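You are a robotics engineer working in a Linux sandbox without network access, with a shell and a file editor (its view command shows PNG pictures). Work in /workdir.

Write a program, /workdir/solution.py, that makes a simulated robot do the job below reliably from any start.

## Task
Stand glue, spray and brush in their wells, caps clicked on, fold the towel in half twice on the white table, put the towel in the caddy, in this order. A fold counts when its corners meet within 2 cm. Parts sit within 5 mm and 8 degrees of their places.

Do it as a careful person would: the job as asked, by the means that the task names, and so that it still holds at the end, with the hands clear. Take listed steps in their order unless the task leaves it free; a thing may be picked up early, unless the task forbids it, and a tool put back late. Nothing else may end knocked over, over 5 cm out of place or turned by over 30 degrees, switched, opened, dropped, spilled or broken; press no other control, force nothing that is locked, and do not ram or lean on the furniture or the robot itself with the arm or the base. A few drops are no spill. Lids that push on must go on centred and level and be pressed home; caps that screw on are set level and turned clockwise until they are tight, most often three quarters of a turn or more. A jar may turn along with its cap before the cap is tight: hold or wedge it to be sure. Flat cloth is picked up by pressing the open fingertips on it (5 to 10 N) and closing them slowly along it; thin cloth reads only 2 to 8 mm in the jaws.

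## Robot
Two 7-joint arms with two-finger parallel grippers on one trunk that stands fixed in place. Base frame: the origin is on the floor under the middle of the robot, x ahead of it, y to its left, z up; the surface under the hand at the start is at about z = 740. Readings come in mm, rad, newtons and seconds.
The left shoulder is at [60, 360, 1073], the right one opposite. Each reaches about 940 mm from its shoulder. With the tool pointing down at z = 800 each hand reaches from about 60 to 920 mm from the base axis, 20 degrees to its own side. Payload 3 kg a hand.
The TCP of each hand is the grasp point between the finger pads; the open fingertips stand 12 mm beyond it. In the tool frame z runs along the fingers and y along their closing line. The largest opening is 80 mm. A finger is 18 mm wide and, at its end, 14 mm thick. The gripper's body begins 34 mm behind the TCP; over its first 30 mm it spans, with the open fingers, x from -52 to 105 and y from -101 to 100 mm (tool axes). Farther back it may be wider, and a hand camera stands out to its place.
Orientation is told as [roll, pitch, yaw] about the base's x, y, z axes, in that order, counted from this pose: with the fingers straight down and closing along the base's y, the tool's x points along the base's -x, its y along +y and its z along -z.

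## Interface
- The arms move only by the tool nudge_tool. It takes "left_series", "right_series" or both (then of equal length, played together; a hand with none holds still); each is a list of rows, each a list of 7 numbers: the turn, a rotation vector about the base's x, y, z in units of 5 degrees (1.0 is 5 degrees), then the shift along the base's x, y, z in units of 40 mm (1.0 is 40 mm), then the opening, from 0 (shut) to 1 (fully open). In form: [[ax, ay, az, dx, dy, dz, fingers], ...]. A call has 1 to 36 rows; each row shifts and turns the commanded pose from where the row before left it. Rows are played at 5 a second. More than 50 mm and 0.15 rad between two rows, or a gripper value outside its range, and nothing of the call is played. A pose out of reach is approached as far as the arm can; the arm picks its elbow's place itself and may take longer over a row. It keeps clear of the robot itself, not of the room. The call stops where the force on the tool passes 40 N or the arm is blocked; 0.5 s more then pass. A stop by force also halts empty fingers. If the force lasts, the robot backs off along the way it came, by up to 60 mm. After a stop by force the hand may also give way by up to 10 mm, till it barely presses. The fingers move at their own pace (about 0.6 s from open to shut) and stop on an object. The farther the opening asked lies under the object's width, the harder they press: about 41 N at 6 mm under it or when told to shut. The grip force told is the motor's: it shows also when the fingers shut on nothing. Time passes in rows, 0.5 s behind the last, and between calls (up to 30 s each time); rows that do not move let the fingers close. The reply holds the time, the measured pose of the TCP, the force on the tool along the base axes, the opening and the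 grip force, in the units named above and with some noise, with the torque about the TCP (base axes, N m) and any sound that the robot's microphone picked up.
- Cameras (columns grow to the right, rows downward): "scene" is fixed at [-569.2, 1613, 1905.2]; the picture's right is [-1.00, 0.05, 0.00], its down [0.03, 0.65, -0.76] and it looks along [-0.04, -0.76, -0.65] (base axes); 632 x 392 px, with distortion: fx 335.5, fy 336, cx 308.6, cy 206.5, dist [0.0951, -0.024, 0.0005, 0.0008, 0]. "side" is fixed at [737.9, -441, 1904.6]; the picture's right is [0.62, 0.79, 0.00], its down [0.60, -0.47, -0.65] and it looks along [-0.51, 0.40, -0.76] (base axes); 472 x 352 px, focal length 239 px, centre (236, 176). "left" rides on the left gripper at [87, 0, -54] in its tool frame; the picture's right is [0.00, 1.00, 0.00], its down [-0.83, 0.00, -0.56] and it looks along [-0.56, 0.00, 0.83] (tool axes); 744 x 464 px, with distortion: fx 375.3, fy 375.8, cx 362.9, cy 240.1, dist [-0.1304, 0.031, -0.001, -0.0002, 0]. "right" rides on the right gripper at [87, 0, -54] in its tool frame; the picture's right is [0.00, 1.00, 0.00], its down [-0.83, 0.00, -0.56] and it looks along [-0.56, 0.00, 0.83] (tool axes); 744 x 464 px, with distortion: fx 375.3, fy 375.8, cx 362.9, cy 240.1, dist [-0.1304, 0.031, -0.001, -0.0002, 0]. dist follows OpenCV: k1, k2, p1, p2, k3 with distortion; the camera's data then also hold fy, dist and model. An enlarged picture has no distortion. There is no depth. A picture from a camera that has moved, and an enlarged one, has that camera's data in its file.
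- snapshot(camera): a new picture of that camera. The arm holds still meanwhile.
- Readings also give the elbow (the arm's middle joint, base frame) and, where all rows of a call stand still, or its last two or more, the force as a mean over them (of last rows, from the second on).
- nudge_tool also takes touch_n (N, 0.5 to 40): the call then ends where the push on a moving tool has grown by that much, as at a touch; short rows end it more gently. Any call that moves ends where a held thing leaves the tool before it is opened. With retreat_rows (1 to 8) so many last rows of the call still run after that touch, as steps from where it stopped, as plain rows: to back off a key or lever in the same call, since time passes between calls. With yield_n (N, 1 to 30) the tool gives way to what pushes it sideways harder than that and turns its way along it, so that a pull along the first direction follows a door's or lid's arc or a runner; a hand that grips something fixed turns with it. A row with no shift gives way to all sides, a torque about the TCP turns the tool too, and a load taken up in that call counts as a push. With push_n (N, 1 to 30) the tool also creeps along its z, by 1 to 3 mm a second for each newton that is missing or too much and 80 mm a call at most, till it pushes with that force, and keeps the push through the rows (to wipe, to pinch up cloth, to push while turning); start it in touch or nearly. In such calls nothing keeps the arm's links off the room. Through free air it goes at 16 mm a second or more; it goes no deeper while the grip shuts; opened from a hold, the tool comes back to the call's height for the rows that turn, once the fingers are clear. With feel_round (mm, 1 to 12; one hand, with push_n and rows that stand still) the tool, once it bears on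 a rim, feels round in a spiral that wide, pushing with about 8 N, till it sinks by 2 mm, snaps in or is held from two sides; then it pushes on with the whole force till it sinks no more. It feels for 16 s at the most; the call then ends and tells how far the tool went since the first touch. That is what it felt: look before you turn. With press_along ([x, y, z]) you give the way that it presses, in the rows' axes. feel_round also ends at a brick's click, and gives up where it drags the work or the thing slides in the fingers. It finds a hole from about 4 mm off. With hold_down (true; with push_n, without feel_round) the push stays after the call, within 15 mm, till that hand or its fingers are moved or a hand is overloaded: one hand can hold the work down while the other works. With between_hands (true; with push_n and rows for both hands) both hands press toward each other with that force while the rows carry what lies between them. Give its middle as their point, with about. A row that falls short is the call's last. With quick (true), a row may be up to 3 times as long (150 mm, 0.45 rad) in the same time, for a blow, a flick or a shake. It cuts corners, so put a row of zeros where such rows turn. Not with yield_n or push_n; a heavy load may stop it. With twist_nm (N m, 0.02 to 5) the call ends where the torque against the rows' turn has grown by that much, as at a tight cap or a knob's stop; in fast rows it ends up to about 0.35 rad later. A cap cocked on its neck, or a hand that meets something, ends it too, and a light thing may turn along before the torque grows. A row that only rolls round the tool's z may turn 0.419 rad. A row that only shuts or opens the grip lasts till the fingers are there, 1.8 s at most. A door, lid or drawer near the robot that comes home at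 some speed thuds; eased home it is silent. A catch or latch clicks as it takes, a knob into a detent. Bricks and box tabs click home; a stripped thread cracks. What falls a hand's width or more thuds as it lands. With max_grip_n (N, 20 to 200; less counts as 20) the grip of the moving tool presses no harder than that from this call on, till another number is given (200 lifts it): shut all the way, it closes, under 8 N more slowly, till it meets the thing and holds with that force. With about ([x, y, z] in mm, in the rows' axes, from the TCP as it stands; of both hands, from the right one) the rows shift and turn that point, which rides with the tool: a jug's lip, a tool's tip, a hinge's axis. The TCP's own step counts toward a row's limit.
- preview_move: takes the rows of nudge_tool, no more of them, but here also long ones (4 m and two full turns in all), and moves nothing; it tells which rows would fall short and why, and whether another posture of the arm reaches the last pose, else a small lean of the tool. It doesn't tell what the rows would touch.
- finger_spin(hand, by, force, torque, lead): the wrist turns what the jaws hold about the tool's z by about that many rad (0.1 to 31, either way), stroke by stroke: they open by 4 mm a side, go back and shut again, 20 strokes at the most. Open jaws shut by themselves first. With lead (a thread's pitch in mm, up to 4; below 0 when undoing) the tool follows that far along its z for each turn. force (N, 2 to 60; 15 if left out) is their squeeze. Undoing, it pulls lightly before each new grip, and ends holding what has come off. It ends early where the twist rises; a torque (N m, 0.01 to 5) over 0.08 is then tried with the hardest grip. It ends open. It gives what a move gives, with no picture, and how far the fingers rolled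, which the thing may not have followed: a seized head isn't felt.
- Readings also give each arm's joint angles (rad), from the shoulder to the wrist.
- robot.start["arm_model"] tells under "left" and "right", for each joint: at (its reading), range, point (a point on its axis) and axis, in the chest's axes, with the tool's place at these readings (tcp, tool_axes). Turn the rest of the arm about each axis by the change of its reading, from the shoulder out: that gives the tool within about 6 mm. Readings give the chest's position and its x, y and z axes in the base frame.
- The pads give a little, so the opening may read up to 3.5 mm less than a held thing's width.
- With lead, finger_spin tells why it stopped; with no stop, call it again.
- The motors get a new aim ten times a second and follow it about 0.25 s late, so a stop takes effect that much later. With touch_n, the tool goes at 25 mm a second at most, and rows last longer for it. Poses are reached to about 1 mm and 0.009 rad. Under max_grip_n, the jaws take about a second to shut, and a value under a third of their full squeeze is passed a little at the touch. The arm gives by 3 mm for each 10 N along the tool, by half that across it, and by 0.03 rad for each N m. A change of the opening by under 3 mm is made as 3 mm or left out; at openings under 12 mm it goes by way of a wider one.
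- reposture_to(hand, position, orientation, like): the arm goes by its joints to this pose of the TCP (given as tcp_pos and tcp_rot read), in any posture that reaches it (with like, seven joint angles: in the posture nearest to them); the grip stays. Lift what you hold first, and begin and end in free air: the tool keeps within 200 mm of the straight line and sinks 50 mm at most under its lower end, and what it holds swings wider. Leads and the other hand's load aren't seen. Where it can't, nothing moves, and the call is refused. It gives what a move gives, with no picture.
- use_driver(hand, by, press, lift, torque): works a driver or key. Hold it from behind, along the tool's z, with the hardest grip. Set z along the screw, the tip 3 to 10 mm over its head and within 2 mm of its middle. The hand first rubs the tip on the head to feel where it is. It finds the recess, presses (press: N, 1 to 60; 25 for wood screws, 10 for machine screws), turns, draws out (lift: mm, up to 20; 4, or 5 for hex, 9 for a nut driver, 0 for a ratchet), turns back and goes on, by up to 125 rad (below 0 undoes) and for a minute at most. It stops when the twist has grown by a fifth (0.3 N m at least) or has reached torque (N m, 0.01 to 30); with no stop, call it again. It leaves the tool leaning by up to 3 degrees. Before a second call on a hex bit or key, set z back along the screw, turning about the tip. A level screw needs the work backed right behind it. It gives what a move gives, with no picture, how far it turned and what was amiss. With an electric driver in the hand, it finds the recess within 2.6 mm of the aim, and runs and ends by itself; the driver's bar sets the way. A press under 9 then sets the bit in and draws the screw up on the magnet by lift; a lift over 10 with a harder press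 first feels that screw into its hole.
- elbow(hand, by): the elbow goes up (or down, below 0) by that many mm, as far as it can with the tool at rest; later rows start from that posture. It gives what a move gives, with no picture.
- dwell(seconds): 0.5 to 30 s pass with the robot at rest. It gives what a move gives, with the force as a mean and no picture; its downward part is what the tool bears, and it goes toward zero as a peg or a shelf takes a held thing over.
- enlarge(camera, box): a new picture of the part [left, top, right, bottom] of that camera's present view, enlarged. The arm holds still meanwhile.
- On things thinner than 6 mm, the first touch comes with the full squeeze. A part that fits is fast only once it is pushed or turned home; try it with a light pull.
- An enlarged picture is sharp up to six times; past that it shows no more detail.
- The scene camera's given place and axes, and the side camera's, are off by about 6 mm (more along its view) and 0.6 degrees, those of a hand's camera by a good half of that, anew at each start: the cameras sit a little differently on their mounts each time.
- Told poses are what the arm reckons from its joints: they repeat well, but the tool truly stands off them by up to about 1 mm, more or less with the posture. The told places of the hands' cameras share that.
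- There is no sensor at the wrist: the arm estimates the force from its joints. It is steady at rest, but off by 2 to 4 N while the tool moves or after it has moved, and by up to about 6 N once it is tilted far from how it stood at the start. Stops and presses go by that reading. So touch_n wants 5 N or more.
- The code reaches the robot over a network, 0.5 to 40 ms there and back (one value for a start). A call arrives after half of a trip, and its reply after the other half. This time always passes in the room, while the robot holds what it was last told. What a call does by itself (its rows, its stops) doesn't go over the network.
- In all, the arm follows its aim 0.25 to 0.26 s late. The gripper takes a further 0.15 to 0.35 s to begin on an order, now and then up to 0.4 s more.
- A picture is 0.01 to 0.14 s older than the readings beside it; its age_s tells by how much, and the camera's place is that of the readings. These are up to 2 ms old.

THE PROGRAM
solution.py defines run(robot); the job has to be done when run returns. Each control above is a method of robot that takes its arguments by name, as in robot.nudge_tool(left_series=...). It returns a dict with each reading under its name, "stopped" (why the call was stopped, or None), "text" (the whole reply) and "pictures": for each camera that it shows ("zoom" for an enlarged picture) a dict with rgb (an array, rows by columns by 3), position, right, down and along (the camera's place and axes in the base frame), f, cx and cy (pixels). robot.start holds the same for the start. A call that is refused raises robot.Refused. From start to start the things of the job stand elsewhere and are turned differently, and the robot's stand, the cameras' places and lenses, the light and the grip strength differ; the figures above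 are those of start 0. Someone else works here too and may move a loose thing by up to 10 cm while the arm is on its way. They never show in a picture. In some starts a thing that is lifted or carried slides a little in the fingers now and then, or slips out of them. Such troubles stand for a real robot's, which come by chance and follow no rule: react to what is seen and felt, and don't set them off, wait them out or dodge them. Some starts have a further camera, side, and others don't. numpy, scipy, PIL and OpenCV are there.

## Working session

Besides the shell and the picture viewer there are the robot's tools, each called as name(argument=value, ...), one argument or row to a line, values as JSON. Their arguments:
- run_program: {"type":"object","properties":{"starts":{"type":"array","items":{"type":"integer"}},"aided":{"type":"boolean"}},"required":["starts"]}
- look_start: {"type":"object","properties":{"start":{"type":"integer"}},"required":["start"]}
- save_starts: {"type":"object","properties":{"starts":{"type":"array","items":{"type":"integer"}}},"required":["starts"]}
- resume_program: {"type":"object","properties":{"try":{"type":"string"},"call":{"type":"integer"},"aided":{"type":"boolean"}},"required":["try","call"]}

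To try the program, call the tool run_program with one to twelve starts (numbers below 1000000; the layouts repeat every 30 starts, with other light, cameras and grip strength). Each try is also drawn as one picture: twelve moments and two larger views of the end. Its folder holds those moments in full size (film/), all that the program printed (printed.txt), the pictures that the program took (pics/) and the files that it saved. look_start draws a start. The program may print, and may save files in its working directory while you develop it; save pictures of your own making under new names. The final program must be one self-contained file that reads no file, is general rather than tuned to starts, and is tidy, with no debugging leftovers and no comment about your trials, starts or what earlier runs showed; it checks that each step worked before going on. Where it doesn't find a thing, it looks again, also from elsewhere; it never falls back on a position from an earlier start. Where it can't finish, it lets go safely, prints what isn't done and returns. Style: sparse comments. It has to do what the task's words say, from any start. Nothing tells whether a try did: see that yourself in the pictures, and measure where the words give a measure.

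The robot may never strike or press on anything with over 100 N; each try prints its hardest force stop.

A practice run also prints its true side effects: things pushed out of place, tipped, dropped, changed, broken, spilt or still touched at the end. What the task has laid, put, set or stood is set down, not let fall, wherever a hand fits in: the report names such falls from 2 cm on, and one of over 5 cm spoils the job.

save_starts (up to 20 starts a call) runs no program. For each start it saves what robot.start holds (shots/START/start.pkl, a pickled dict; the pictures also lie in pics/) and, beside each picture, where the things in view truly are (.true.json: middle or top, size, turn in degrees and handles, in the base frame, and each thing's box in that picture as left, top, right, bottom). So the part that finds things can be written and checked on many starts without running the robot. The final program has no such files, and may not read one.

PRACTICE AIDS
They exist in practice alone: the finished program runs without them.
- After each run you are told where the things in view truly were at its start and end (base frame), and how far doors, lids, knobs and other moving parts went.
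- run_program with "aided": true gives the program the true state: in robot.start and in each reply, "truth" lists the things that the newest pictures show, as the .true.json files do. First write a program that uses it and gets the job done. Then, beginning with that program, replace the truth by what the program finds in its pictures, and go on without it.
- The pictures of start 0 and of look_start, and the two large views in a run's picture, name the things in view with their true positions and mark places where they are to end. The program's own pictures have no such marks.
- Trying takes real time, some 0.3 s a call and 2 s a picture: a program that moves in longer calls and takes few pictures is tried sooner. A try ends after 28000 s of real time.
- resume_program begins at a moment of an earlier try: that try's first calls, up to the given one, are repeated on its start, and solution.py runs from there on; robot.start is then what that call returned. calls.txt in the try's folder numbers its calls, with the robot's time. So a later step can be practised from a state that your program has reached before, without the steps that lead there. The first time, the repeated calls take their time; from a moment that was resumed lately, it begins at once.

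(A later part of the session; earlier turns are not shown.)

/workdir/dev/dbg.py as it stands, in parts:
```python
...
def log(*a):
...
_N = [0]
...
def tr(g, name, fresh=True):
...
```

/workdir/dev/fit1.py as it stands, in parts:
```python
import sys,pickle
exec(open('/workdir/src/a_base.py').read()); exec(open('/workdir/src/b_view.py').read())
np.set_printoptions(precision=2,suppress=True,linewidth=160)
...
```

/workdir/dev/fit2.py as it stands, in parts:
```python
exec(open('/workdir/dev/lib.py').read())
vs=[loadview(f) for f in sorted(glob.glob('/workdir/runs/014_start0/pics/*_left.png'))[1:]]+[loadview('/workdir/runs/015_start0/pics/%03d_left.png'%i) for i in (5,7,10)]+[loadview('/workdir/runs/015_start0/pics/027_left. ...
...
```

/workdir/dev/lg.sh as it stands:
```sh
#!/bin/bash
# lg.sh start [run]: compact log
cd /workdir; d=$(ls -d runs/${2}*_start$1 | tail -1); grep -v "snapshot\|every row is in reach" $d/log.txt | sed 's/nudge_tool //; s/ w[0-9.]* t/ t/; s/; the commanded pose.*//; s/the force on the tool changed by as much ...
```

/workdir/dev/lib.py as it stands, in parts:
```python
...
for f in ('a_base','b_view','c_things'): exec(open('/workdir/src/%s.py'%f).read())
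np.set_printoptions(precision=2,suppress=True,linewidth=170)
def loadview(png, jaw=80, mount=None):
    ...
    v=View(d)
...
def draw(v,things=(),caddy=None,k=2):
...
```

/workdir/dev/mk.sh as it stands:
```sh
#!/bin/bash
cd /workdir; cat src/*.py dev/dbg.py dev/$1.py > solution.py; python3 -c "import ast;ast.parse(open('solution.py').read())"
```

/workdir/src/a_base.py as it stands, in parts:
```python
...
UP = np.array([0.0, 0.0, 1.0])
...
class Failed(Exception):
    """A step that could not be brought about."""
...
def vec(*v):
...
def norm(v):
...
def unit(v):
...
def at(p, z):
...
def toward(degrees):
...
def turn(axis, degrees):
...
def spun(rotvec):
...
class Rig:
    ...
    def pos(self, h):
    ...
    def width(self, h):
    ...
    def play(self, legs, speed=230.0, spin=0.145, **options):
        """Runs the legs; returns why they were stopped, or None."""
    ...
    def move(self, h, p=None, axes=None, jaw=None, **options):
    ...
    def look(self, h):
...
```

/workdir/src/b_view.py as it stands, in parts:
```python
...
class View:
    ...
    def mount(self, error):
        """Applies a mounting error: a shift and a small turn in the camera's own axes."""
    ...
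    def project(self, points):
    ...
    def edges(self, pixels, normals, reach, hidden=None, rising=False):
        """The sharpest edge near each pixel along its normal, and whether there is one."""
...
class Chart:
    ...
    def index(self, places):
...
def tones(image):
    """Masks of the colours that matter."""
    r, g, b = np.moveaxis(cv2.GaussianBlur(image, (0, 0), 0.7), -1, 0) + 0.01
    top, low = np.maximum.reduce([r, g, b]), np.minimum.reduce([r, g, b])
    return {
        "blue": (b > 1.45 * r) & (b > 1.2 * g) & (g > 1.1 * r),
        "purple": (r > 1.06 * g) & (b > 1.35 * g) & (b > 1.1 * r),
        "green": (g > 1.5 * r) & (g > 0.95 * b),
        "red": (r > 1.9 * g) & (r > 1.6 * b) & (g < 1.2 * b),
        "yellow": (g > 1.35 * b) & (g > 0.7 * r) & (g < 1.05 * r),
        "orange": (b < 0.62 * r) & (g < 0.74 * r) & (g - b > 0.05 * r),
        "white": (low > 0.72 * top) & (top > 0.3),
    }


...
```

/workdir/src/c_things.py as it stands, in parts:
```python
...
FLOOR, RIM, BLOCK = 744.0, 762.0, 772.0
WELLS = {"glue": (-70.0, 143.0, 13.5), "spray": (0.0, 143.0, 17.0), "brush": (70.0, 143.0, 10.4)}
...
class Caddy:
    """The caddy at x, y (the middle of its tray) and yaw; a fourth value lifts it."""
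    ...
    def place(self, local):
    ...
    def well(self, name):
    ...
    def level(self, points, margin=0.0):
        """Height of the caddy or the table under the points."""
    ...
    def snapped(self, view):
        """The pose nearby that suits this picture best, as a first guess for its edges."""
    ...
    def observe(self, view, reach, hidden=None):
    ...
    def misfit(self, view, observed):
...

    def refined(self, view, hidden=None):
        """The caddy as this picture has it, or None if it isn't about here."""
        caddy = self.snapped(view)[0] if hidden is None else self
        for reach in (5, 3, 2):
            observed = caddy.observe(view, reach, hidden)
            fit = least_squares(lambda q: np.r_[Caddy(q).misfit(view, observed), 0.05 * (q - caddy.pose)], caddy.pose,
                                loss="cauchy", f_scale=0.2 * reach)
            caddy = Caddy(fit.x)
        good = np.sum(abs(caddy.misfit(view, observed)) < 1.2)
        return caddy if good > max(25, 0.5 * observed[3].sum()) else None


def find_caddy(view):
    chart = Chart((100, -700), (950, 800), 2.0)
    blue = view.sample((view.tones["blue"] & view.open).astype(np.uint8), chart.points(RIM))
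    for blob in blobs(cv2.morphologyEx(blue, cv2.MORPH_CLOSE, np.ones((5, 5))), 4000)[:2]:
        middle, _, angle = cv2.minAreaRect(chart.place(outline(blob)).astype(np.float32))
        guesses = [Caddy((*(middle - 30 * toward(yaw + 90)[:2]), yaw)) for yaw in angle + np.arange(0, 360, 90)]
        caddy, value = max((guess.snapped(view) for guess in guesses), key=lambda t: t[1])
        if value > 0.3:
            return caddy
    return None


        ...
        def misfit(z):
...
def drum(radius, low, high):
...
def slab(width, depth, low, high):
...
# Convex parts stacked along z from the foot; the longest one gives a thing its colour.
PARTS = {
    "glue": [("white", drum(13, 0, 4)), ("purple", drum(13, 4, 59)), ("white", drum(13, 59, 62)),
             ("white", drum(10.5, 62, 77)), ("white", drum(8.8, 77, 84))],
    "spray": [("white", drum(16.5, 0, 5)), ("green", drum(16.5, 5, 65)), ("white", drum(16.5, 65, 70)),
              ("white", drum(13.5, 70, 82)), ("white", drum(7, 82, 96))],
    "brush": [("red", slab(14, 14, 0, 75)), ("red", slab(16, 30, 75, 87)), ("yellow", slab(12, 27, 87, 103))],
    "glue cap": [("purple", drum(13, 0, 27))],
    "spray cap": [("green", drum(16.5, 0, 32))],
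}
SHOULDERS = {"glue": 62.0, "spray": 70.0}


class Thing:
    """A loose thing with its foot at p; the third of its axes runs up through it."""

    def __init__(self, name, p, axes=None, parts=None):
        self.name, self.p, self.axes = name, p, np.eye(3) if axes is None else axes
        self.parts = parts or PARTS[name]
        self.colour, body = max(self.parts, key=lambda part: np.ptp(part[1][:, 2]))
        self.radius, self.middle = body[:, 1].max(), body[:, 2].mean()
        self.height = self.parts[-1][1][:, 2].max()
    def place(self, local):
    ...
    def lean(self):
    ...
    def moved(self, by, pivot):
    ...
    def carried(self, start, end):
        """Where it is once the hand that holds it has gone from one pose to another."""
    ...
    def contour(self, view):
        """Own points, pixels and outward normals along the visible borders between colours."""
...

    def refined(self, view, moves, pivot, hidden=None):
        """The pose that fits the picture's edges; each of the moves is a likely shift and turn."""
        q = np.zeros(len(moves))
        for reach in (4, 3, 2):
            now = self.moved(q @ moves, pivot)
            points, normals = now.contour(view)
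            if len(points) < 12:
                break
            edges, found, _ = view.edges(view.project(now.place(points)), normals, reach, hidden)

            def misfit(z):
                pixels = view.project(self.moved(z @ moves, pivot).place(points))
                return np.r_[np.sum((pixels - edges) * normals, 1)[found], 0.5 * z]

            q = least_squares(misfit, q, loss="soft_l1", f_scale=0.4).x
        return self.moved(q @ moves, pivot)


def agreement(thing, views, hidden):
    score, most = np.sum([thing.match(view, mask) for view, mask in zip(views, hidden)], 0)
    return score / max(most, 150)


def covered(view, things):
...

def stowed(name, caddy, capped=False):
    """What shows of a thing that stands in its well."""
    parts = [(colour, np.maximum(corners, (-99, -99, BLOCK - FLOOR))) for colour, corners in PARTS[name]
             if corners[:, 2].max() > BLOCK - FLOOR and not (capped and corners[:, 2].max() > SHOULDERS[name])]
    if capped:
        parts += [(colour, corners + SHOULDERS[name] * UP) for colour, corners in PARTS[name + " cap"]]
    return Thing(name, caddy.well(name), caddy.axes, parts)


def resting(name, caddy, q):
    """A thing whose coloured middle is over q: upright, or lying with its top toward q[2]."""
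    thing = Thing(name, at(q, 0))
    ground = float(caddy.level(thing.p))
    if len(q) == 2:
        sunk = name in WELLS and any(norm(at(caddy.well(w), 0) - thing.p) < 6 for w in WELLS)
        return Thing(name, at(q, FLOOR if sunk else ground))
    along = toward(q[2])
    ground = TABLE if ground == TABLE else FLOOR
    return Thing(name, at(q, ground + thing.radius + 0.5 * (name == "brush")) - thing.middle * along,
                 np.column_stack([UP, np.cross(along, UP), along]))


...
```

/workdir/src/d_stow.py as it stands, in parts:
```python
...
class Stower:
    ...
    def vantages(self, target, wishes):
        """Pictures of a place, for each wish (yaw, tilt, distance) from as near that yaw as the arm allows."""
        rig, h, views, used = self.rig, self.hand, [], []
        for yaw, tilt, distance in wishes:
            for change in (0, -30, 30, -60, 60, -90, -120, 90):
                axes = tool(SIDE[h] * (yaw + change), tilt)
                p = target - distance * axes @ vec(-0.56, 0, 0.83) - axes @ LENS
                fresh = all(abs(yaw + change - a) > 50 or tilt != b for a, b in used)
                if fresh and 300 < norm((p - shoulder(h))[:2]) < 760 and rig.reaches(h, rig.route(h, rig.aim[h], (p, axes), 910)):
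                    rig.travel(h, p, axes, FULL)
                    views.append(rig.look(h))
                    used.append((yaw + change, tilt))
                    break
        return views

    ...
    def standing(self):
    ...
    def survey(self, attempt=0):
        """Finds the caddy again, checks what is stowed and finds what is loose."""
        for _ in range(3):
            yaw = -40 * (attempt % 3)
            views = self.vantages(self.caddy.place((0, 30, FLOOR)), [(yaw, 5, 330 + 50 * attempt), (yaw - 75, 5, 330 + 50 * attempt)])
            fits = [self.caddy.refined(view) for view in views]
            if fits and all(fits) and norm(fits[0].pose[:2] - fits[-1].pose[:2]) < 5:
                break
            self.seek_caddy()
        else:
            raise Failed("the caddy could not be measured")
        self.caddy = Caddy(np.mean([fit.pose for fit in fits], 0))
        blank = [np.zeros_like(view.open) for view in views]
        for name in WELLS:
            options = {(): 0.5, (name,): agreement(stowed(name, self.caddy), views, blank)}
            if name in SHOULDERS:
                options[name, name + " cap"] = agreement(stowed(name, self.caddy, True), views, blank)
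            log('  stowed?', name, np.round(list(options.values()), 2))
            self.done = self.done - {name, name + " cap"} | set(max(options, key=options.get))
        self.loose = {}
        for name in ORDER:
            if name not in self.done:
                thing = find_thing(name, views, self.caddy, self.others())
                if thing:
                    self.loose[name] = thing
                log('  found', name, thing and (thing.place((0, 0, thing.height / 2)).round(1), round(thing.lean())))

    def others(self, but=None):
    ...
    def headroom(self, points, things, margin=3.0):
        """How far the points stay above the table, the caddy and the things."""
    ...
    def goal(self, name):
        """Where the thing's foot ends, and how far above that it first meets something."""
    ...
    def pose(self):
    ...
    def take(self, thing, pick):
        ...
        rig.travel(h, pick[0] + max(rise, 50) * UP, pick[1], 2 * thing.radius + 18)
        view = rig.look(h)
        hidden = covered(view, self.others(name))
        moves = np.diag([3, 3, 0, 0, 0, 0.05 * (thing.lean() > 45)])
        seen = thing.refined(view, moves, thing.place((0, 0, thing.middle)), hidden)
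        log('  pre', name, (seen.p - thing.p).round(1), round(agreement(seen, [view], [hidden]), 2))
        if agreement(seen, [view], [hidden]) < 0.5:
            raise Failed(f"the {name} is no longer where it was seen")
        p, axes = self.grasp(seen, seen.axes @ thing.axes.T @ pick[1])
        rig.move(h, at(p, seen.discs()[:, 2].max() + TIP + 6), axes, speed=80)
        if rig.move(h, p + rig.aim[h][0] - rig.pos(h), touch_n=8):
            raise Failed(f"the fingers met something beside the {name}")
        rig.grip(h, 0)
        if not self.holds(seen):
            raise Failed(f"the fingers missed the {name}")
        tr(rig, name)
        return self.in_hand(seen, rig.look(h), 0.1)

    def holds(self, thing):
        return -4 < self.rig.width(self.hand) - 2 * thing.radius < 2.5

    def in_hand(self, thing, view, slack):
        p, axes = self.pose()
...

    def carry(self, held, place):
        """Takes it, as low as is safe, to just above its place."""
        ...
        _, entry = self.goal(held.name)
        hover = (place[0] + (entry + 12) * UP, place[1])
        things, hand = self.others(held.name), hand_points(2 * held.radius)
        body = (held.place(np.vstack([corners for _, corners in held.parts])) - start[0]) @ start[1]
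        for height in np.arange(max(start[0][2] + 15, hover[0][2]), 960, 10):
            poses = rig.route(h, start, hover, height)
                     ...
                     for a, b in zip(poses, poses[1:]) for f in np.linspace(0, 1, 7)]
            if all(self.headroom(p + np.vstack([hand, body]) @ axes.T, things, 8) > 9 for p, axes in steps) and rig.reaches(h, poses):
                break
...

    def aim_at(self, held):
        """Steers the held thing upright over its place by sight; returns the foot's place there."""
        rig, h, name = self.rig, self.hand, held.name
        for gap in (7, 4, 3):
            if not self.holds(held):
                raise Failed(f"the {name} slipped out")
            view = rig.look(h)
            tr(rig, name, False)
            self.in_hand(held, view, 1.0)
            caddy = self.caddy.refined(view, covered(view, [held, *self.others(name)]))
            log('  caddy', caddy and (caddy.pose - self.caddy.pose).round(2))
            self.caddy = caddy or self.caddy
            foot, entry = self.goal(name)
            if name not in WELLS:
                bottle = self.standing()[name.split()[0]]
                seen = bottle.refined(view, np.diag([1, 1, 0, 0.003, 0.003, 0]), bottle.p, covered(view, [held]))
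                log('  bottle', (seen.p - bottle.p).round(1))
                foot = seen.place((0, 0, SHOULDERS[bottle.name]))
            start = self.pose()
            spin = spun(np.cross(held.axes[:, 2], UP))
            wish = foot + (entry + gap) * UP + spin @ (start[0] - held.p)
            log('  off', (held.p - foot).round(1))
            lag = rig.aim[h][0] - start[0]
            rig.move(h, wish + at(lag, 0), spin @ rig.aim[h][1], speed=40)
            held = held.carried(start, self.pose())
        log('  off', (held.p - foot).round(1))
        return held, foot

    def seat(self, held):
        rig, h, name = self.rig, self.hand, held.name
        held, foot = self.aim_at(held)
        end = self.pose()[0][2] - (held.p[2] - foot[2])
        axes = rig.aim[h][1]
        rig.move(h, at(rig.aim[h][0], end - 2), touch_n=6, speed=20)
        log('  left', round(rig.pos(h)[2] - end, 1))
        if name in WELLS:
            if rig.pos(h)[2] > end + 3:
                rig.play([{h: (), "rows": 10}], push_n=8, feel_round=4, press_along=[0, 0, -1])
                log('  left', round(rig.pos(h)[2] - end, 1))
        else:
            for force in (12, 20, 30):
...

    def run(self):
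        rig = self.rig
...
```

```bash
cd /workdir && dev/lg.sh 0 | grep -v "^#.* g[0-9]*$" 
```

```text
  stowed? glue [ 0.5  -1.12 -1.01]
  stowed? spray [ 0.5  -0.96 -1.01]
  stowed? brush [ 0.5 -1. ]
  found glue (array([535.6, 191.3, 786. ]), 0)
  found spray (array([413. , 176.6, 792. ]), 0)
  found brush (array([486.4,  66.2, 751.5]), 90)
  found glue cap (array([420. , 116.6, 757.5]), 0)
  found spray cap (array([542.5, 132.3, 760. ]), 0)
===  glue
  plan left [-40.   0.   0.] [-36.   0.   0.]
  pre glue [-0.7 -0.6  0. ] 0.88
   TRUE glue [535.0, 191.0, 786.0] tilt 0 yaw 7.0 | caddy [480.0, 129.0, 744.0] 7.0
  held glue 0.1 change [-1.8  2.6  4.7] foot [533.1 193.3 748.7] lean 0.4 0.9
   TRUE glue [391.0, 265.0, 826.0] tilt 0 yaw 10.0 | caddy [480.0, 129.0, 744.0] 7.0
  held glue 1.0 change [-0.5  0.3  0.3] foot [389.2 266.9 789.4] lean 0.6 0.92
  caddy [ 0.19  0.84 -0.01]
  off [-2.5  2.8 45.1]
   TRUE glue [395.0, 261.0, 816.0] tilt 0 yaw 10.0 | caddy [480.0, 129.0, 744.0] 7.0
  held glue 1.0 change [-0.5  0.4  0.6] foot [392.6 263.8 779.5] lean 0.4 0.91
  caddy None
  off [ 0.8 -0.3 34.9]
   TRUE glue [394.0, 262.0, 813.0] tilt 1 yaw 10.0 | caddy [480.0, 129.0, 744.0] 7.0
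  held glue 1.0 change [-0.4  0.5  0.5] foot [391.1 264.5 776.5] lean 0.1 0.91
  caddy None
  off [-0.7  0.2 32. ]
  off [ 0.1  0.2 31.4]
#28 t31.3 | L [394.9, 261.2, 825.7] r[0, 0, -36] F[-0.4, -0.8, 0.0] w25.2 g41 !!  2 (left hand): TOUCH
  left 31.4
#29 t50.6 | L [393.9, 260.8, 798.6] r[0, -1, -36] F[5.8, -6.4, 7.9] w25.2 g41 !! the left tool went since the first touch: [-0.8, -0.7, -0.3]
  left 4.3
   TRUE glue [394.0, 261.0, 786.0] tilt 0 yaw 11.0 | caddy [479.0, 126.0, 744.0] 6.0
  stowed? glue [ 0.5   0.75 -0.53]
  stowed? spray [ 0.5  -0.96 -1.01]
  stowed? brush [ 0.5 -1. ]
  found spray (array([413. , 174.9, 792. ]), 0)
  found brush (array([485.6,  62.2, 751.5]), 90)
  found glue cap (array([419.9, 114.6, 757.5]), 0)
  found spray cap (array([541.5, 128. , 760. ]), 0)
===  spray
  plan left [-48.   0.   0.] [-33.   0.   0.]
  pre spray [0.2 0.6 0. ] 0.84
   TRUE spray [414.0, 175.0, 792.0] tilt 1 yaw 6.0 | caddy [479.0, 126.0, 744.0] 6.0
  held spray 0.1 change [ 0.1 -0.3  1.3] foot [413.3 175.2 745.3] lean 0.8 0.88
   TRUE spray [459.0, 271.0, 829.0] tilt 1 yaw 21.0 | caddy [479.0, 126.0, 744.0] 6.0
  held spray 1.0 change [-1.5  1.6  3.2] foot [456.9 271.9 785.3] lean 2.1 0.87
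  caddy None
  off [-4.4  1.7 38.1]
   TRUE spray [464.0, 268.0, 822.0] tilt 0 yaw 21.0 | caddy [479.0, 126.0, 744.0] 6.0
  held spray 1.0 change [-1.5  1.6  3.5] foot [462.  269.9 779.1] lean 1.7 0.89
  caddy None
  off [ 0.6 -0.4 31.6]
   TRUE spray [463.0, 268.0, 819.0] tilt 1 yaw 21.0 | caddy [479.0, 126.0, 744.0] 6.0
  held spray 1.0 change [-1.6  1.3  3.4] foot [461.2 270.1 775.8] lean 1.1 0.89
  caddy None
  off [-0.1  0.1 28.3]
  off [ 0.3  0.7 27. ]
#52 t74.6 | L [462.6, 269.0, 809.2] r[1, 1, -33] F[0.6, -0.2, -0.3] w31.9 g41 !!  9 (left hand): TOUCH
  left 1.2
   TRUE spray [463.0, 269.0, 792.0] tilt 0 yaw 21.0 | caddy [479.0, 126.0, 744.0] 6.0
  stowed? glue [ 0.5   0.73 -0.56]
  stowed? spray [ 0.5   0.72 -0.58]
  stowed? brush [ 0.5 -1. ]
  found brush (array([485.8,  63.6, 751.5]), 90)
  found glue cap (array([420.7, 115.6, 757.5]), 0)
  found spray cap (array([542.4, 128.6, 760. ]), 0)
===  brush
  plan left [-175.  -15.    0.] [60. 75.  0.]
  pre brush [-1.1  0.2  0. ] 0.86
   TRUE brush [485.0, 63.0, 752.0] tilt 90 yaw 96.0 | caddy [479.0, 126.0, 744.0] 6.0
  held brush 0.1 change [0.4 0.3 1.4] foot [433.7  59.7 752.9] lean 90.9 0.76
   TRUE brush [531.0, 280.0, 836.0] tilt 1 yaw -30.0 | caddy [479.0, 126.0, 744.0] 6.0
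  held brush 1.0 change [0.1 0.3 1.6] foot [532.3 280.9 785.7] lean 0.2 0.39
  caddy [ 1.05 -0.58  0.13]
  off [-1.7  4.  40.1]
   TRUE brush [533.0, 277.0, 831.0] tilt 1 yaw -30.0 | caddy [479.0, 126.0, 744.0] 6.0
  held brush 1.0 change [0.1 0.4 1.9] foot [534.  277.  780.5] lean 0.9 0.43
  caddy [-0.31 -0.06 -0.06]
  off [ 0.2  0.1 34.7]
   TRUE brush [533.0, 277.0, 827.0] tilt 1 yaw -30.0 | caddy [479.0, 126.0, 744.0] 6.0
  held brush 1.0 change [0.1 0.6 1.1] foot [533.6 277.3 777.2] lean 0.7 0.45
  caddy [ 1.22  0.41 -0.19]
  off [-1.9 -0.  32. ]
  off [ 0.2 -0.2 30.9]
#76 t105.5 | L [539.7, 283.9, 835.5] r[1, 76, 61] F[-1.9, -1.1, 0.6] w15.1 g41 !!  3 (left hand): TOUCH
  left 27.5
#77 t116.0 | L [541.3, 287.3, 823.1] r[2, 77, 62] F[-1.4, -1.4, 0.7] w15.1 g41 !! the left tool went since the first touch: [1.6, 3.3, -12.5] /  10 (left hand): it sank and bears again, or is held from two sides
  left 15.1
   TRUE brush [535.0, 277.0, 795.0] tilt 0 yaw 0.0 | caddy [479.0, 127.0, 744.0] 6.0
  stowed? glue [ 0.5   0.77 -0.49]
  stowed? spray [ 0.5   0.73 -0.57]
  stowed? brush [0.5 0.3]
  found brush None
  found glue cap (array([420.8, 114.8, 757.5]), 0)
  found spray cap (array([542.4, 128.2, 760. ]), 0)
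===  brush
TROUBLE the brush was not found
   TRUE brush [535.0, 277.0, 795.0] tilt 0 yaw 0.0 | caddy [479.0, 127.0, 744.0] 6.0
  stowed? glue [ 0.5   0.75 -0.56]
  stowed? spray [ 0.5   0.75 -0.57]
  stowed? brush [0.5  0.28]
  found brush None
  found glue cap (array([419.5, 115. , 757.5]), 0)
  found spray cap (array([541.5, 127.7, 760. ]), 0)
FAILED the brush could not be put in place
```

```bash
cd /workdir && ls runs/016_start0/pics/*left.png | xargs -n1 basename | tr '\n' ' '; cd runs/016_start0/pics; f=($(ls *left.png)); python3 /workdir/dev/mont.py a 3 620 ${f[8]} ${f[9]} ${f[11]} ${f[15]} ${f[16]} ${f[21]} ${f[22]} ${f[23]} ${f[26]}
```

```text
000_left.png 004_left.png 008_left.png 011_left.png 014_left.png 018_left.png 021_left.png 025_left.png 031_left.png 034_left.png 036_left.png 038_left.png 051_left.png 054_left.png 058_left.png 064_left.png 067_left.png 069_left.png 071_left.png 082_left.png 085_left.png 089_left.png 094_left.png 100_left.png 102_left.png 104_left.png 116_left.png 119_left.png 126_left.png 129_left.png 
```

View /workdir/view/a.png

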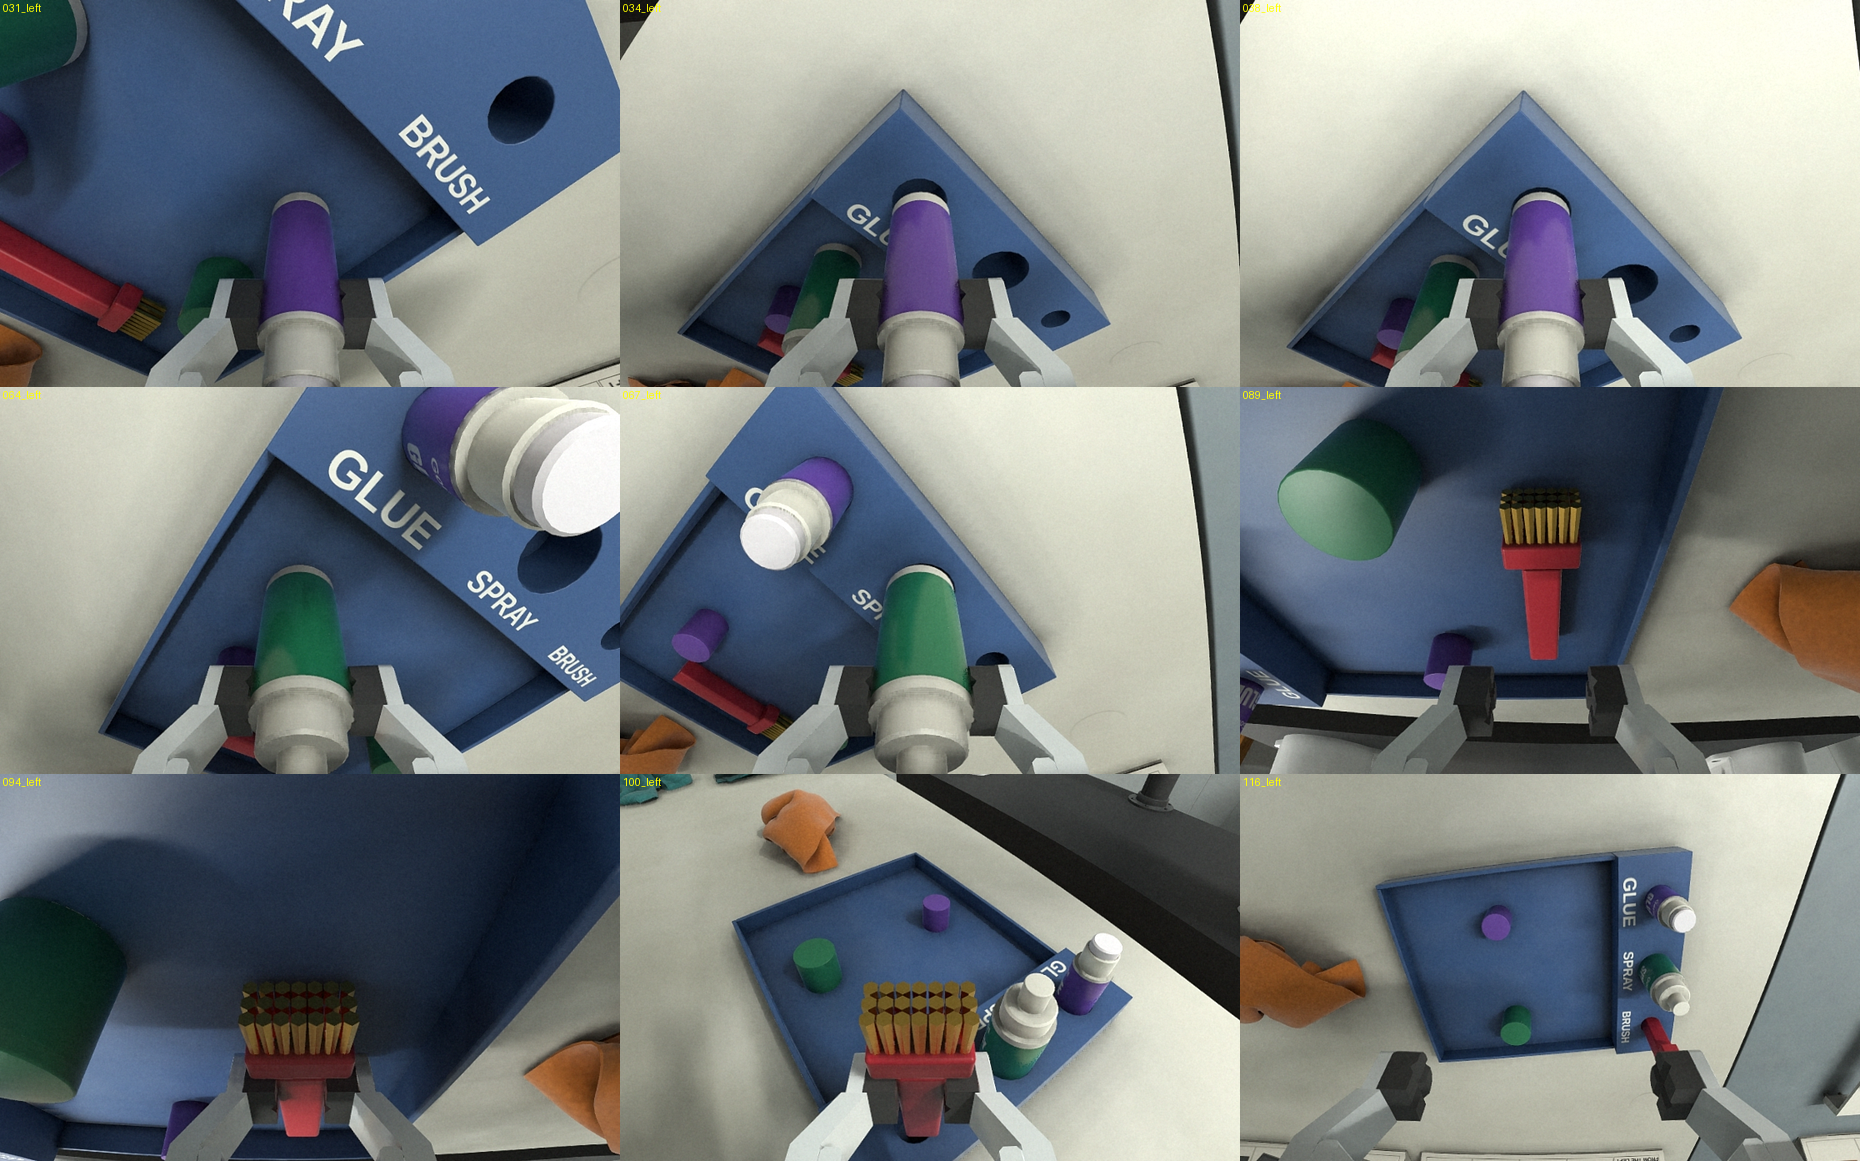

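```bash
cd /workdir && cat > dev/fit3.py <<'EOF'
exec(open('/workdir/dev/lib.py').read())
L=lambda r,i,j=80: loadview('/workdir/runs/%s_start0/pics/%03d_left.png'%(r,i),j)
vs=[L('014',i) for i in (5,7,10,12,14,17,21)]+[L('015',i) for i in (7,10)]+[L('015',27,50)]+[L('016',i) for i in (18,21)]+[L('016',25,44),L('016',31,25)]
n=len(vs); sc=vec(1,1,1,.001,.001,.001)
names=list(PARTS)
def build(d):
    g=d[:9]; s=d[9:18]; b=d[18:26]; c=d[26:30]
    return {"glue": [("white", drum(g[0], 0, g[1])), ("purple", drum(g[2], g[1], g[3])), ("white", drum(g[0], g[3], g[4])), ("white", drum(g[5], g[4], g[6])), ("white", drum(g[7], g[6], g[8]))],
     "spray": [("white", drum(s[0], 0, s[1])), ("green", drum(s[2], s[1], s[3])), ("white", drum(s[0], s[3], s[4])), ("white", drum(s[5], s[4], s[6])), ("white", drum(s[7], s[6], s[8]))],
     "brush": [("red", slab(b[0], b[1], 0, b[2])), ("red", slab(b[3], b[4], b[2], b[5])), ("yellow", slab(b[6], b[7], b[5], 103))],
     "glue cap": [("purple", drum(c[0], 0, c[1]))], "spray cap": [("green", drum(c[2], 0, c[3]))]}
d0=vec(13,4,13,59,62,10.5,77,8.8,84, 16.5,5,16.5,65,70,13.5,82,7,96, 14,15,75,16,30,87,12,27, 13,27,16.5,32)
def things(z):
    P=build(z[:30]); out=[]
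    for k,nm in enumerate(names):
        x,y=z[30+2*k:32+2*k]
        if nm=='brush':
            a=toward(z[40]); a=unit(a+UP*z[41]*.01); s=unit(np.cross(a,UP)); out.append(Thing(nm,vec(x,y,z[42]),np.column_stack([np.cross(s,a),s,a]),P[nm]))
        else: out.append(Thing(nm,vec(x,y,744),None,P[nm]))
    return out
q=np.r_[d0,535,190.7,413.1,176.9,435.2,60.3,420.5,116.7,542,131.7,7,1,751, 479.7,129.4,6.95, .8,2.8,-4,-2,-1,3.4, -1.6,-1.3,-1.6,0, np.zeros(6*n)]
L0=[(v.lens.copy(),v.dist.copy()) for v in vs]
def setv(z):
    for i,v in enumerate(vs):
        v.lens=L0[i][0]+np.array([[z[52],0,z[53]],[0,z[52],z[54]],[0,0,0]]); v.dist=L0[i][1]+vec(z[55]*.001,0,0,0,0); v.mount((z[46:52]+z[56+6*i:62+6*i])*sc)
for reach in (3,2,2):
    setv(q); th=things(q); cad=Caddy(q[43:46]); ob=[]
    for v in vs:
        o=[]
        for t in th:
            near=[x for x in th if x is not t and norm(x.place((0,0,x.middle))-v.eye)<norm(t.place((0,0,t.middle))-v.eye)]
            pts,nr=t.contour(v)
            if len(pts)<5: o.append(None); continue
            e,f,_=v.edges(v.project(t.place(pts)),nr,reach,covered(v,near))
            f&=(t.place(pts)[:,2]>765)|(np.sum(abs(cad.level(t.place(pts)+(v.eye-t.place(pts))*((768-t.place(pts)[:,2])/(v.eye[2]-t.place(pts)[:,2]))[:,None])-744)[:,None],1)<1)
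            # express as convex combos of part corners
            W=[]
            for p in pts[f]:
                for k,(c,cs) in enumerate(t.parts):
                    lo,hi=cs.min(0),cs.max(0)
                    if lo[2]-1e-6<=p[2]<=hi[2]+1e-6 and (abs(np.hypot(*p[:2])-hi[0])<.08 if t.name!='brush' else (abs(abs(p[:2])-hi[:2])<1e-6).any()): 
                        kk=(k,(p-lo)/(hi-lo))
                        if c!='white' and 1e-6<p[2]-lo[2]<hi[2]-lo[2]-1e-6 or c=='white': break
                W.append(kk)
            o.append((np.array([w[0] for w in W]),np.array([w[1] for w in W]),e[f],nr[f]) if W else None)
        ob.append((o,cad.observe(v,reach,covered(v,th))))
    def res(z):
        setv(z); th=things(z); cad=Caddy(z[43:46]); r=[]
        B=[np.array([[cs.min(0),cs.max(0)] for _,cs in t.parts]) for t in th]
        for v,(o,oc) in zip(vs,ob):
            r.append(cad.misfit(v,oc))
            for t,b,x in zip(th,B,o):
                if x is None: continue
                p=b[x[0],0]+x[1]*(b[x[0],1]-b[x[0],0]); r.append(np.sum((v.project(t.place(p))-x[2])*x[3],1))
        e=np.concatenate(r)
        return np.r_[np.sign(e)*np.sqrt(np.log1p((e/.5)**2)),0.5*(z[:30]-d0),z[46:56]*.2,z[56:]*np.tile([2.5,2.5,2.5,1,1,1],n),[3*(z[42]-751)]]
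    q=least_squares(res,q,max_nfev=12).x
    print('glue',q[:9],'\nspray',q[9:18],'\nbrush',q[18:26],'caps',q[26:30],'\npos',q[30:46],'\nmount',q[46:56])
setv(q); th=things(q)
cv2.imwrite('/workdir/view/a.png',np.hstack([draw(vs[-1],th,k=3)[600:,750:1450],draw(vs[9],th,k=3)[100:892,300:1300]])[...,::-1])
EOF
time python3 dev/fit3.py
```

```text
glue [13.04  7.44 13.35 61.37 63.82 10.61 77.08  8.92 83.19] 
spray [16.59  7.49 16.83 65.49 70.07 13.51 81.31  6.99 95.87] 
brush [14.9  15.2  75.08 15.12 29.34 86.66 10.92 25.65] caps [12.91 26.77 16.4  31.93] 
pos [534.76 191.9  413.46 177.22 435.9   60.72 420.69 117.49 542.11 132.28   7.01   0.44 751.97 479.7  129.94   6.94] 
mount [ 0.69  3.14 -4.29 -2.37  2.3   3.85 -2.16 -0.33 -0.23 -1.78]
glue [13.03  8.28 13.4  61.62 64.38 10.63 76.91  9.04 83.08] 
spray [16.6   8.03 16.85 65.45 70.19 13.54 81.31  7.01 95.93] 
brush [14.89 15.23 75.13 14.99 29.49 86.68 11.15 25.48] caps [12.95 26.76 16.4  31.91] 
pos [534.73 191.98 413.47 177.28 435.8   60.78 420.63 117.56 542.05 132.31   7.04   0.44 751.97 479.63 130.     6.92] 
mount [ 0.7   3.13 -4.39 -1.45  2.29  4.17 -2.02 -0.36 -0.55 -2.06]
glue [13.    8.28 13.42 61.58 64.45 10.62 77.    9.03 83.08] 
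spray [16.57  7.98 16.84 65.35 70.25 13.53 81.28  6.99 95.95] 
brush [14.89 15.23 75.13 14.94 29.53 86.64 11.11 25.53] caps [12.95 26.74 16.41 31.89] 
pos [534.71 192.02 413.46 177.26 435.82  60.78 420.63 117.55 542.03 132.34   7.04   0.42 751.95 479.64 130.02   6.93] 
mount [ 0.65  3.12 -4.43 -1.78  2.39  3.98 -1.95 -0.4  -0.41 -2.22]
real	0m44.560s
user	0m51.581s
sys	0m0.299s
```

View /workdir/view/a.png

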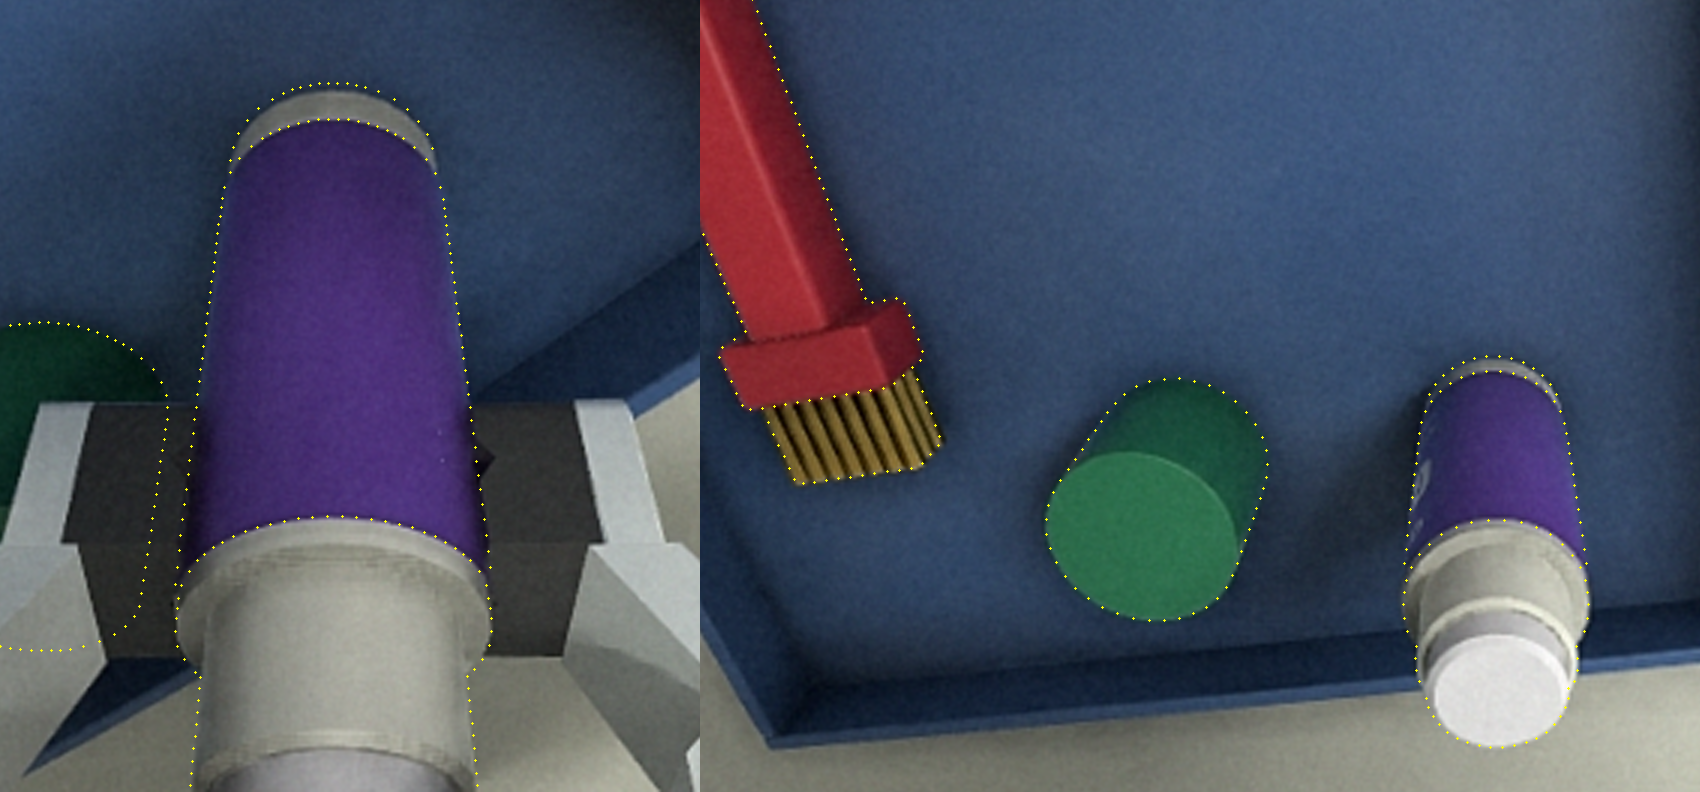

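```bash
cd /workdir && python3 - <<'EOF'
s=open('src/b_view.py').read()
s=s.replace('(g > 1.35 * b) & (g > 0.7 * r) & (g < 1.05 * r)','(g > 1.3 * b) & (g > 0.55 * r) & (g < 1.1 * r)')
open('src/b_view.py','w').write(s)
s=open('src/c_things.py').read()
a=s.index('PARTS = {'); b=s.index('class Thing')
s=s[:a]+'''PARTS = {
    "glue": [("white", drum(13, 1.4, 8.2)), ("purple", drum(13.35, 8.2, 61.5)), ("white", drum(13, 61.5, 64)),
             ("white", drum(10.6, 64, 77)), ("white", drum(9, 77, 83.5))],
    "spray": [("white", drum(16.5, 1.4, 8)), ("green", drum(16.85, 8, 65.4)), ("white", drum(16.5, 65.4, 70)),
              ("white", drum(13.5, 70, 81.4)), ("white", drum(7, 81.4, 96))],
    "brush": [("red", slab(15, 15.2, 0, 75)), ("red", slab(15.2, 29.6, 75, 86.7)), ("yellow", slab(11.5, 26.5, 86.7, 103))],
    "glue cap": [("purple", drum(13, 0, 26.8))],
    "spray cap": [("green", drum(16.4, 0, 32))],
}
SHOULDERS = {"glue": 64.0, "spray": 70.0}


'''+s[b:]
a=s.index('    def refined(self, view, moves'); b=s.index('def agreement')
s=s[:a]+'''    def refined(self, view, moves, pivot, hidden=None, span=(-1, 200)):
        """The pose that fits the edges within a span of its height; each of the moves is a likely shift and turn."""
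        q = np.zeros(len(moves))
        for reach in (5, 3, 2):
            now = self.moved(q @ moves, pivot)
            points, normals = now.contour(view)
            within = (points[:, 2] > span[0]) & (points[:, 2] < span[1])
            if within.sum() < 8:
                break
            points, normals = points[within], normals[within]
            edges, found, _ = view.edges(view.project(now.place(points)), normals, reach, hidden)
            weight = 2 * math.sqrt(15 / max(found.sum(), 15))

            def misfit(z):
                pixels = view.project(self.moved(z @ moves, pivot).place(points))
                return np.r_[weight * np.arcsinh(np.sum((pixels - edges) * normals, 1)[found]), z]

            q = least_squares(misfit, q).x
        return self.moved(q @ moves, pivot)


'''+s[b:]
a=s.index('    def refined(self, view, hidden=None)'); b=s.index('def find_caddy')
s=s[:a]+'''    def refined(self, view):
        """The caddy as this picture has it, or None if it isn't about here."""
        caddy = self.snapped(view)[0]
        for reach in (5, 3, 2):
            observed = caddy.observe(view, reach)
            fit = least_squares(lambda q: np.r_[Caddy(q).misfit(view, observed), 0.05 * (q - caddy.pose)], caddy.pose,
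                                loss="cauchy", f_scale=0.2 * reach)
            caddy = Caddy(fit.x)
        good = np.sum(abs(caddy.misfit(view, observed)) < 1.2)
        return caddy if good > max(25, 0.3 * observed[3].sum()) else None

    def centred(self, view, name, hidden):
        """The caddy shifted so that one well fits a close picture, or None if the well isn't there."""
        caddy, own = self, np.arange(len(self.points)) // 40 == list(WELLS).index(name)
        for reach in (8, 4, 2):
            edges, normals, found, seen = caddy.observe(view, reach, hidden)
            observed = edges, normals, found & own, seen
            fit = least_squares(lambda d: np.r_[Caddy(caddy.pose + (*d, 0)).misfit(view, observed), 0.3 * d], (0.0, 0.0),
                                loss="soft_l1", f_scale=0.2 * reach)
            caddy = Caddy(caddy.pose + (*fit.x, 0))
        good = np.sum(abs(caddy.misfit(view, observed)) < 1.2)
        log('  well', good, np.sum(seen & own), (caddy.pose - self.pose).round(1))
        return caddy if good >= max(10, 0.6 * np.sum(seen & own)) else None


'''+s[b:]
s=s.replace('''def stowed(name, caddy, capped=False):''','''def stowed(name, caddy, capped=False, yaw=0.0):''').replace('caddy.well(name), caddy.axes, parts)','caddy.well(name), turn(UP, yaw), parts)')
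s=s.replace('''ground + thing.radius + 0.5 * (name == "brush"))''','''ground + thing.radius)''')
open('src/c_things.py','w').write(s)

s=open('src/d_stow.py').read()
s=s.replace('vec(-0.56, 0, 0.83)','vec(-0.45, 0, 0.89)')
s=s.replace('self.caddy.place((0, 30, FLOOR)), [(yaw, 5, 330 + 50 * attempt), (yaw - 75, 5, 330 + 50 * attempt)]','self.caddy.place((0, 40, BLOCK)), [(yaw, 0, 330 + 50 * attempt), (yaw - 75, 0, 330 + 50 * attempt)]')
s=s.replace('''            options = {(): 0.5, (name,): agreement(stowed(name, self.caddy), views, blank)}
''','''            yaws = range(0, 180, 15) if name == "brush" else [0]
            options = {(): 0.35, (name,): max(agreement(stowed(name, self.caddy, False, yaw), views, blank) for yaw in yaws)}
''')
a=s.index('        return self.in_hand(seen'); b=s.index('    def carry')
s=s[:a]+'''        view = rig.look(h)
        held = self.in_hand(seen, view, 0.1)
        sideways = np.c_[held.axes[:, :2].T, np.zeros((2, 3))]
        foot = held.refined(view, sideways, held.p, span=(-1, 12))
        log('  foot', (foot.p - held.p).round(1)); show(view, [foot], None, 'grip')
        self.reference = self.in_hand(foot, view, 1.0), self.pose()
        return foot

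    def holds(self, thing):
        return -4 < self.rig.width(self.hand) - 2 * thing.radius < 2.5

    def in_hand(self, thing, view, slack):
        p, axes = self.pose()
        moves = np.zeros((5, 6))
        moves[0, :3], moves[1, :3] = 1.5 * axes[:, 1], 3 * unit(np.cross(axes[:, 1], UP))
        moves[2, :3], moves[3, 3:], moves[4, 3:] = 3 * slack ** 2 * UP, 0.08 * slack * axes[:, 1], 0.005 * axes[:, 0]
        fitted = thing.refined(view, moves, p)
        log('  held', thing.name, slack, 'change', (fitted.p - thing.p).round(1), 'foot', fitted.p.round(1), 'lean', round(fitted.lean(), 1), round(agreement(fitted, [view], [np.zeros_like(view.open)]), 2))
        return fitted

'''+s[b:]
s=s.replace('''        hover = (place[0] + (entry + 12) * UP, place[1])
''','''        aside = 45 * place[1][:, 1] - 35 * at(place[1][:, 2], 0) if place[1][2, 2] > -0.7 else 0
        hover = (place[0] + (entry + (22 if held.name in WELLS else 16)) * UP + aside, place[1])
''')
s=s.replace('''            if all(self.headroom(p +''','''            if all(self.headroom(p +''').replace('things, 8) > 9 for','things, 8) > 12 for')
s=s.replace('''        for height in np.arange(max(start[0][2] + 15, hover[0][2]), 960, 10):''','''        for height in np.arange(max(start[0][2] + 15, hover[0][2]), 940, 10):''')
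a=s.index('    def aim_at'); b=s.index('    def run(self)')
s=s[:a]+'''    def aim_at(self, held):
        """Steers the held thing upright over its place by sight; returns the foot's place there."""
        rig, h, name = self.rig, self.hand, held.name
        tr(rig, name)
        if not self.holds(held):
            raise Failed(f"the {name} slipped out")
        view = rig.look(h)
        now = self.in_hand(self.reference[0].carried(self.reference[1], self.pose()), view, 1.0)
        if name in WELLS:
            caddy = self.caddy.centred(view, name, covered(view, [held, *self.others(name)]))
            self.caddy = caddy or self.caddy
        foot, entry = self.goal(name)
        seen = None
        if name not in WELLS:
            bottle = self.standing()[name.split()[0]]
            seen = bottle.refined(view, np.diag([1.5, 1.5, 0, 0, 0, 0]), bottle.p, covered(view, [held]), span=(55, 200))
            log('  bottle', (seen.p - bottle.p).round(1))
            foot = seen.place((0, 0, SHOULDERS[bottle.name]))
        show(view, [held, seen], self.caddy, 'hover')
        for gap in (12, 7, 3):
            start = self.pose()
            spin = spun(np.cross(held.axes[:, 2], UP))
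            wish = foot + (entry + gap) * UP + spin @ (start[0] - held.p)
            lag = rig.aim[h][0] - start[0] if gap < 12 else np.zeros(3)
            rig.move(h, wish + at(lag, 0), spin @ (rig.aim[h][1] if gap < 12 else start[1]), speed=50)
            held = held.carried(start, self.pose())
            log('  off', (held.p - foot).round(1), round(held.lean(), 1))
        return held, foot

    def seat(self, held):
        rig, h, name = self.rig, self.hand, held.name
        held, foot = self.aim_at(held)
        show(rig.look(h), [held], self.caddy, 'gap')
        tr(rig, name)
        end = self.pose()[0][2] - (held.p[2] - foot[2])
        rig.move(h, at(rig.aim[h][0], end - 1), touch_n=9, speed=20)
        log('  left', round(rig.pos(h)[2] - end, 1))
        if name in WELLS:
            if rig.pos(h)[2] > end + 4:
                rig.play([{h: (), "rows": 10}], push_n=8, feel_round=4, press_along=[0, 0, -1])
                log('  left', round(rig.pos(h)[2] - end, 1))
        else:
            for force in (12, 20, 30):
                rig.move(h, at(rig.aim[h][0], end - 10), touch_n=force, speed=10)
                log('  left', round(rig.pos(h)[2] - end, 1))
                tr(rig, name)
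        rig.play([{h: (None, None, 2 * held.radius + 12), "rows": 3, "slow": True}])
        rig.move(h, None, None, 2 * held.radius + 26 if name == "brush" else None)
        rig.move(h, at(rig.aim[h][0], 900), speed=100)
        tr(rig, name)

'''+s[b:]
open('src/d_stow.py','w').write(s)
EOF
cat >> dev/dbg.py <<'EOF'
def show(v, things, caddy, tag):
    k = 2; im = cv2.resize(v.rgb, None, fx=k, fy=k, interpolation=cv2.INTER_CUBIC)
    for t in things:
        if t is None: continue
        pts, _ = t.contour(v)
        for p in v.project(t.place(pts)): cv2.circle(im, (int((p[0] + .5) * k), int((p[1] + .5) * k)), 1, (255, 255, 0), -1)
    if caddy:
        for p in v.project(caddy.points): cv2.circle(im, (int((p[0] + .5) * k), int((p[1] + .5) * k)), 1, (0, 255, 0), -1)
    cv2.imwrite('dbg_%03d_%s.jpg' % (_N[0], tag), im[..., ::-1])
EOF
sed -i "s/^np.set_print/log=print\nnp.set_print/" dev/lib.py; dev/mk.sh e13
```

```text
(no output)
```

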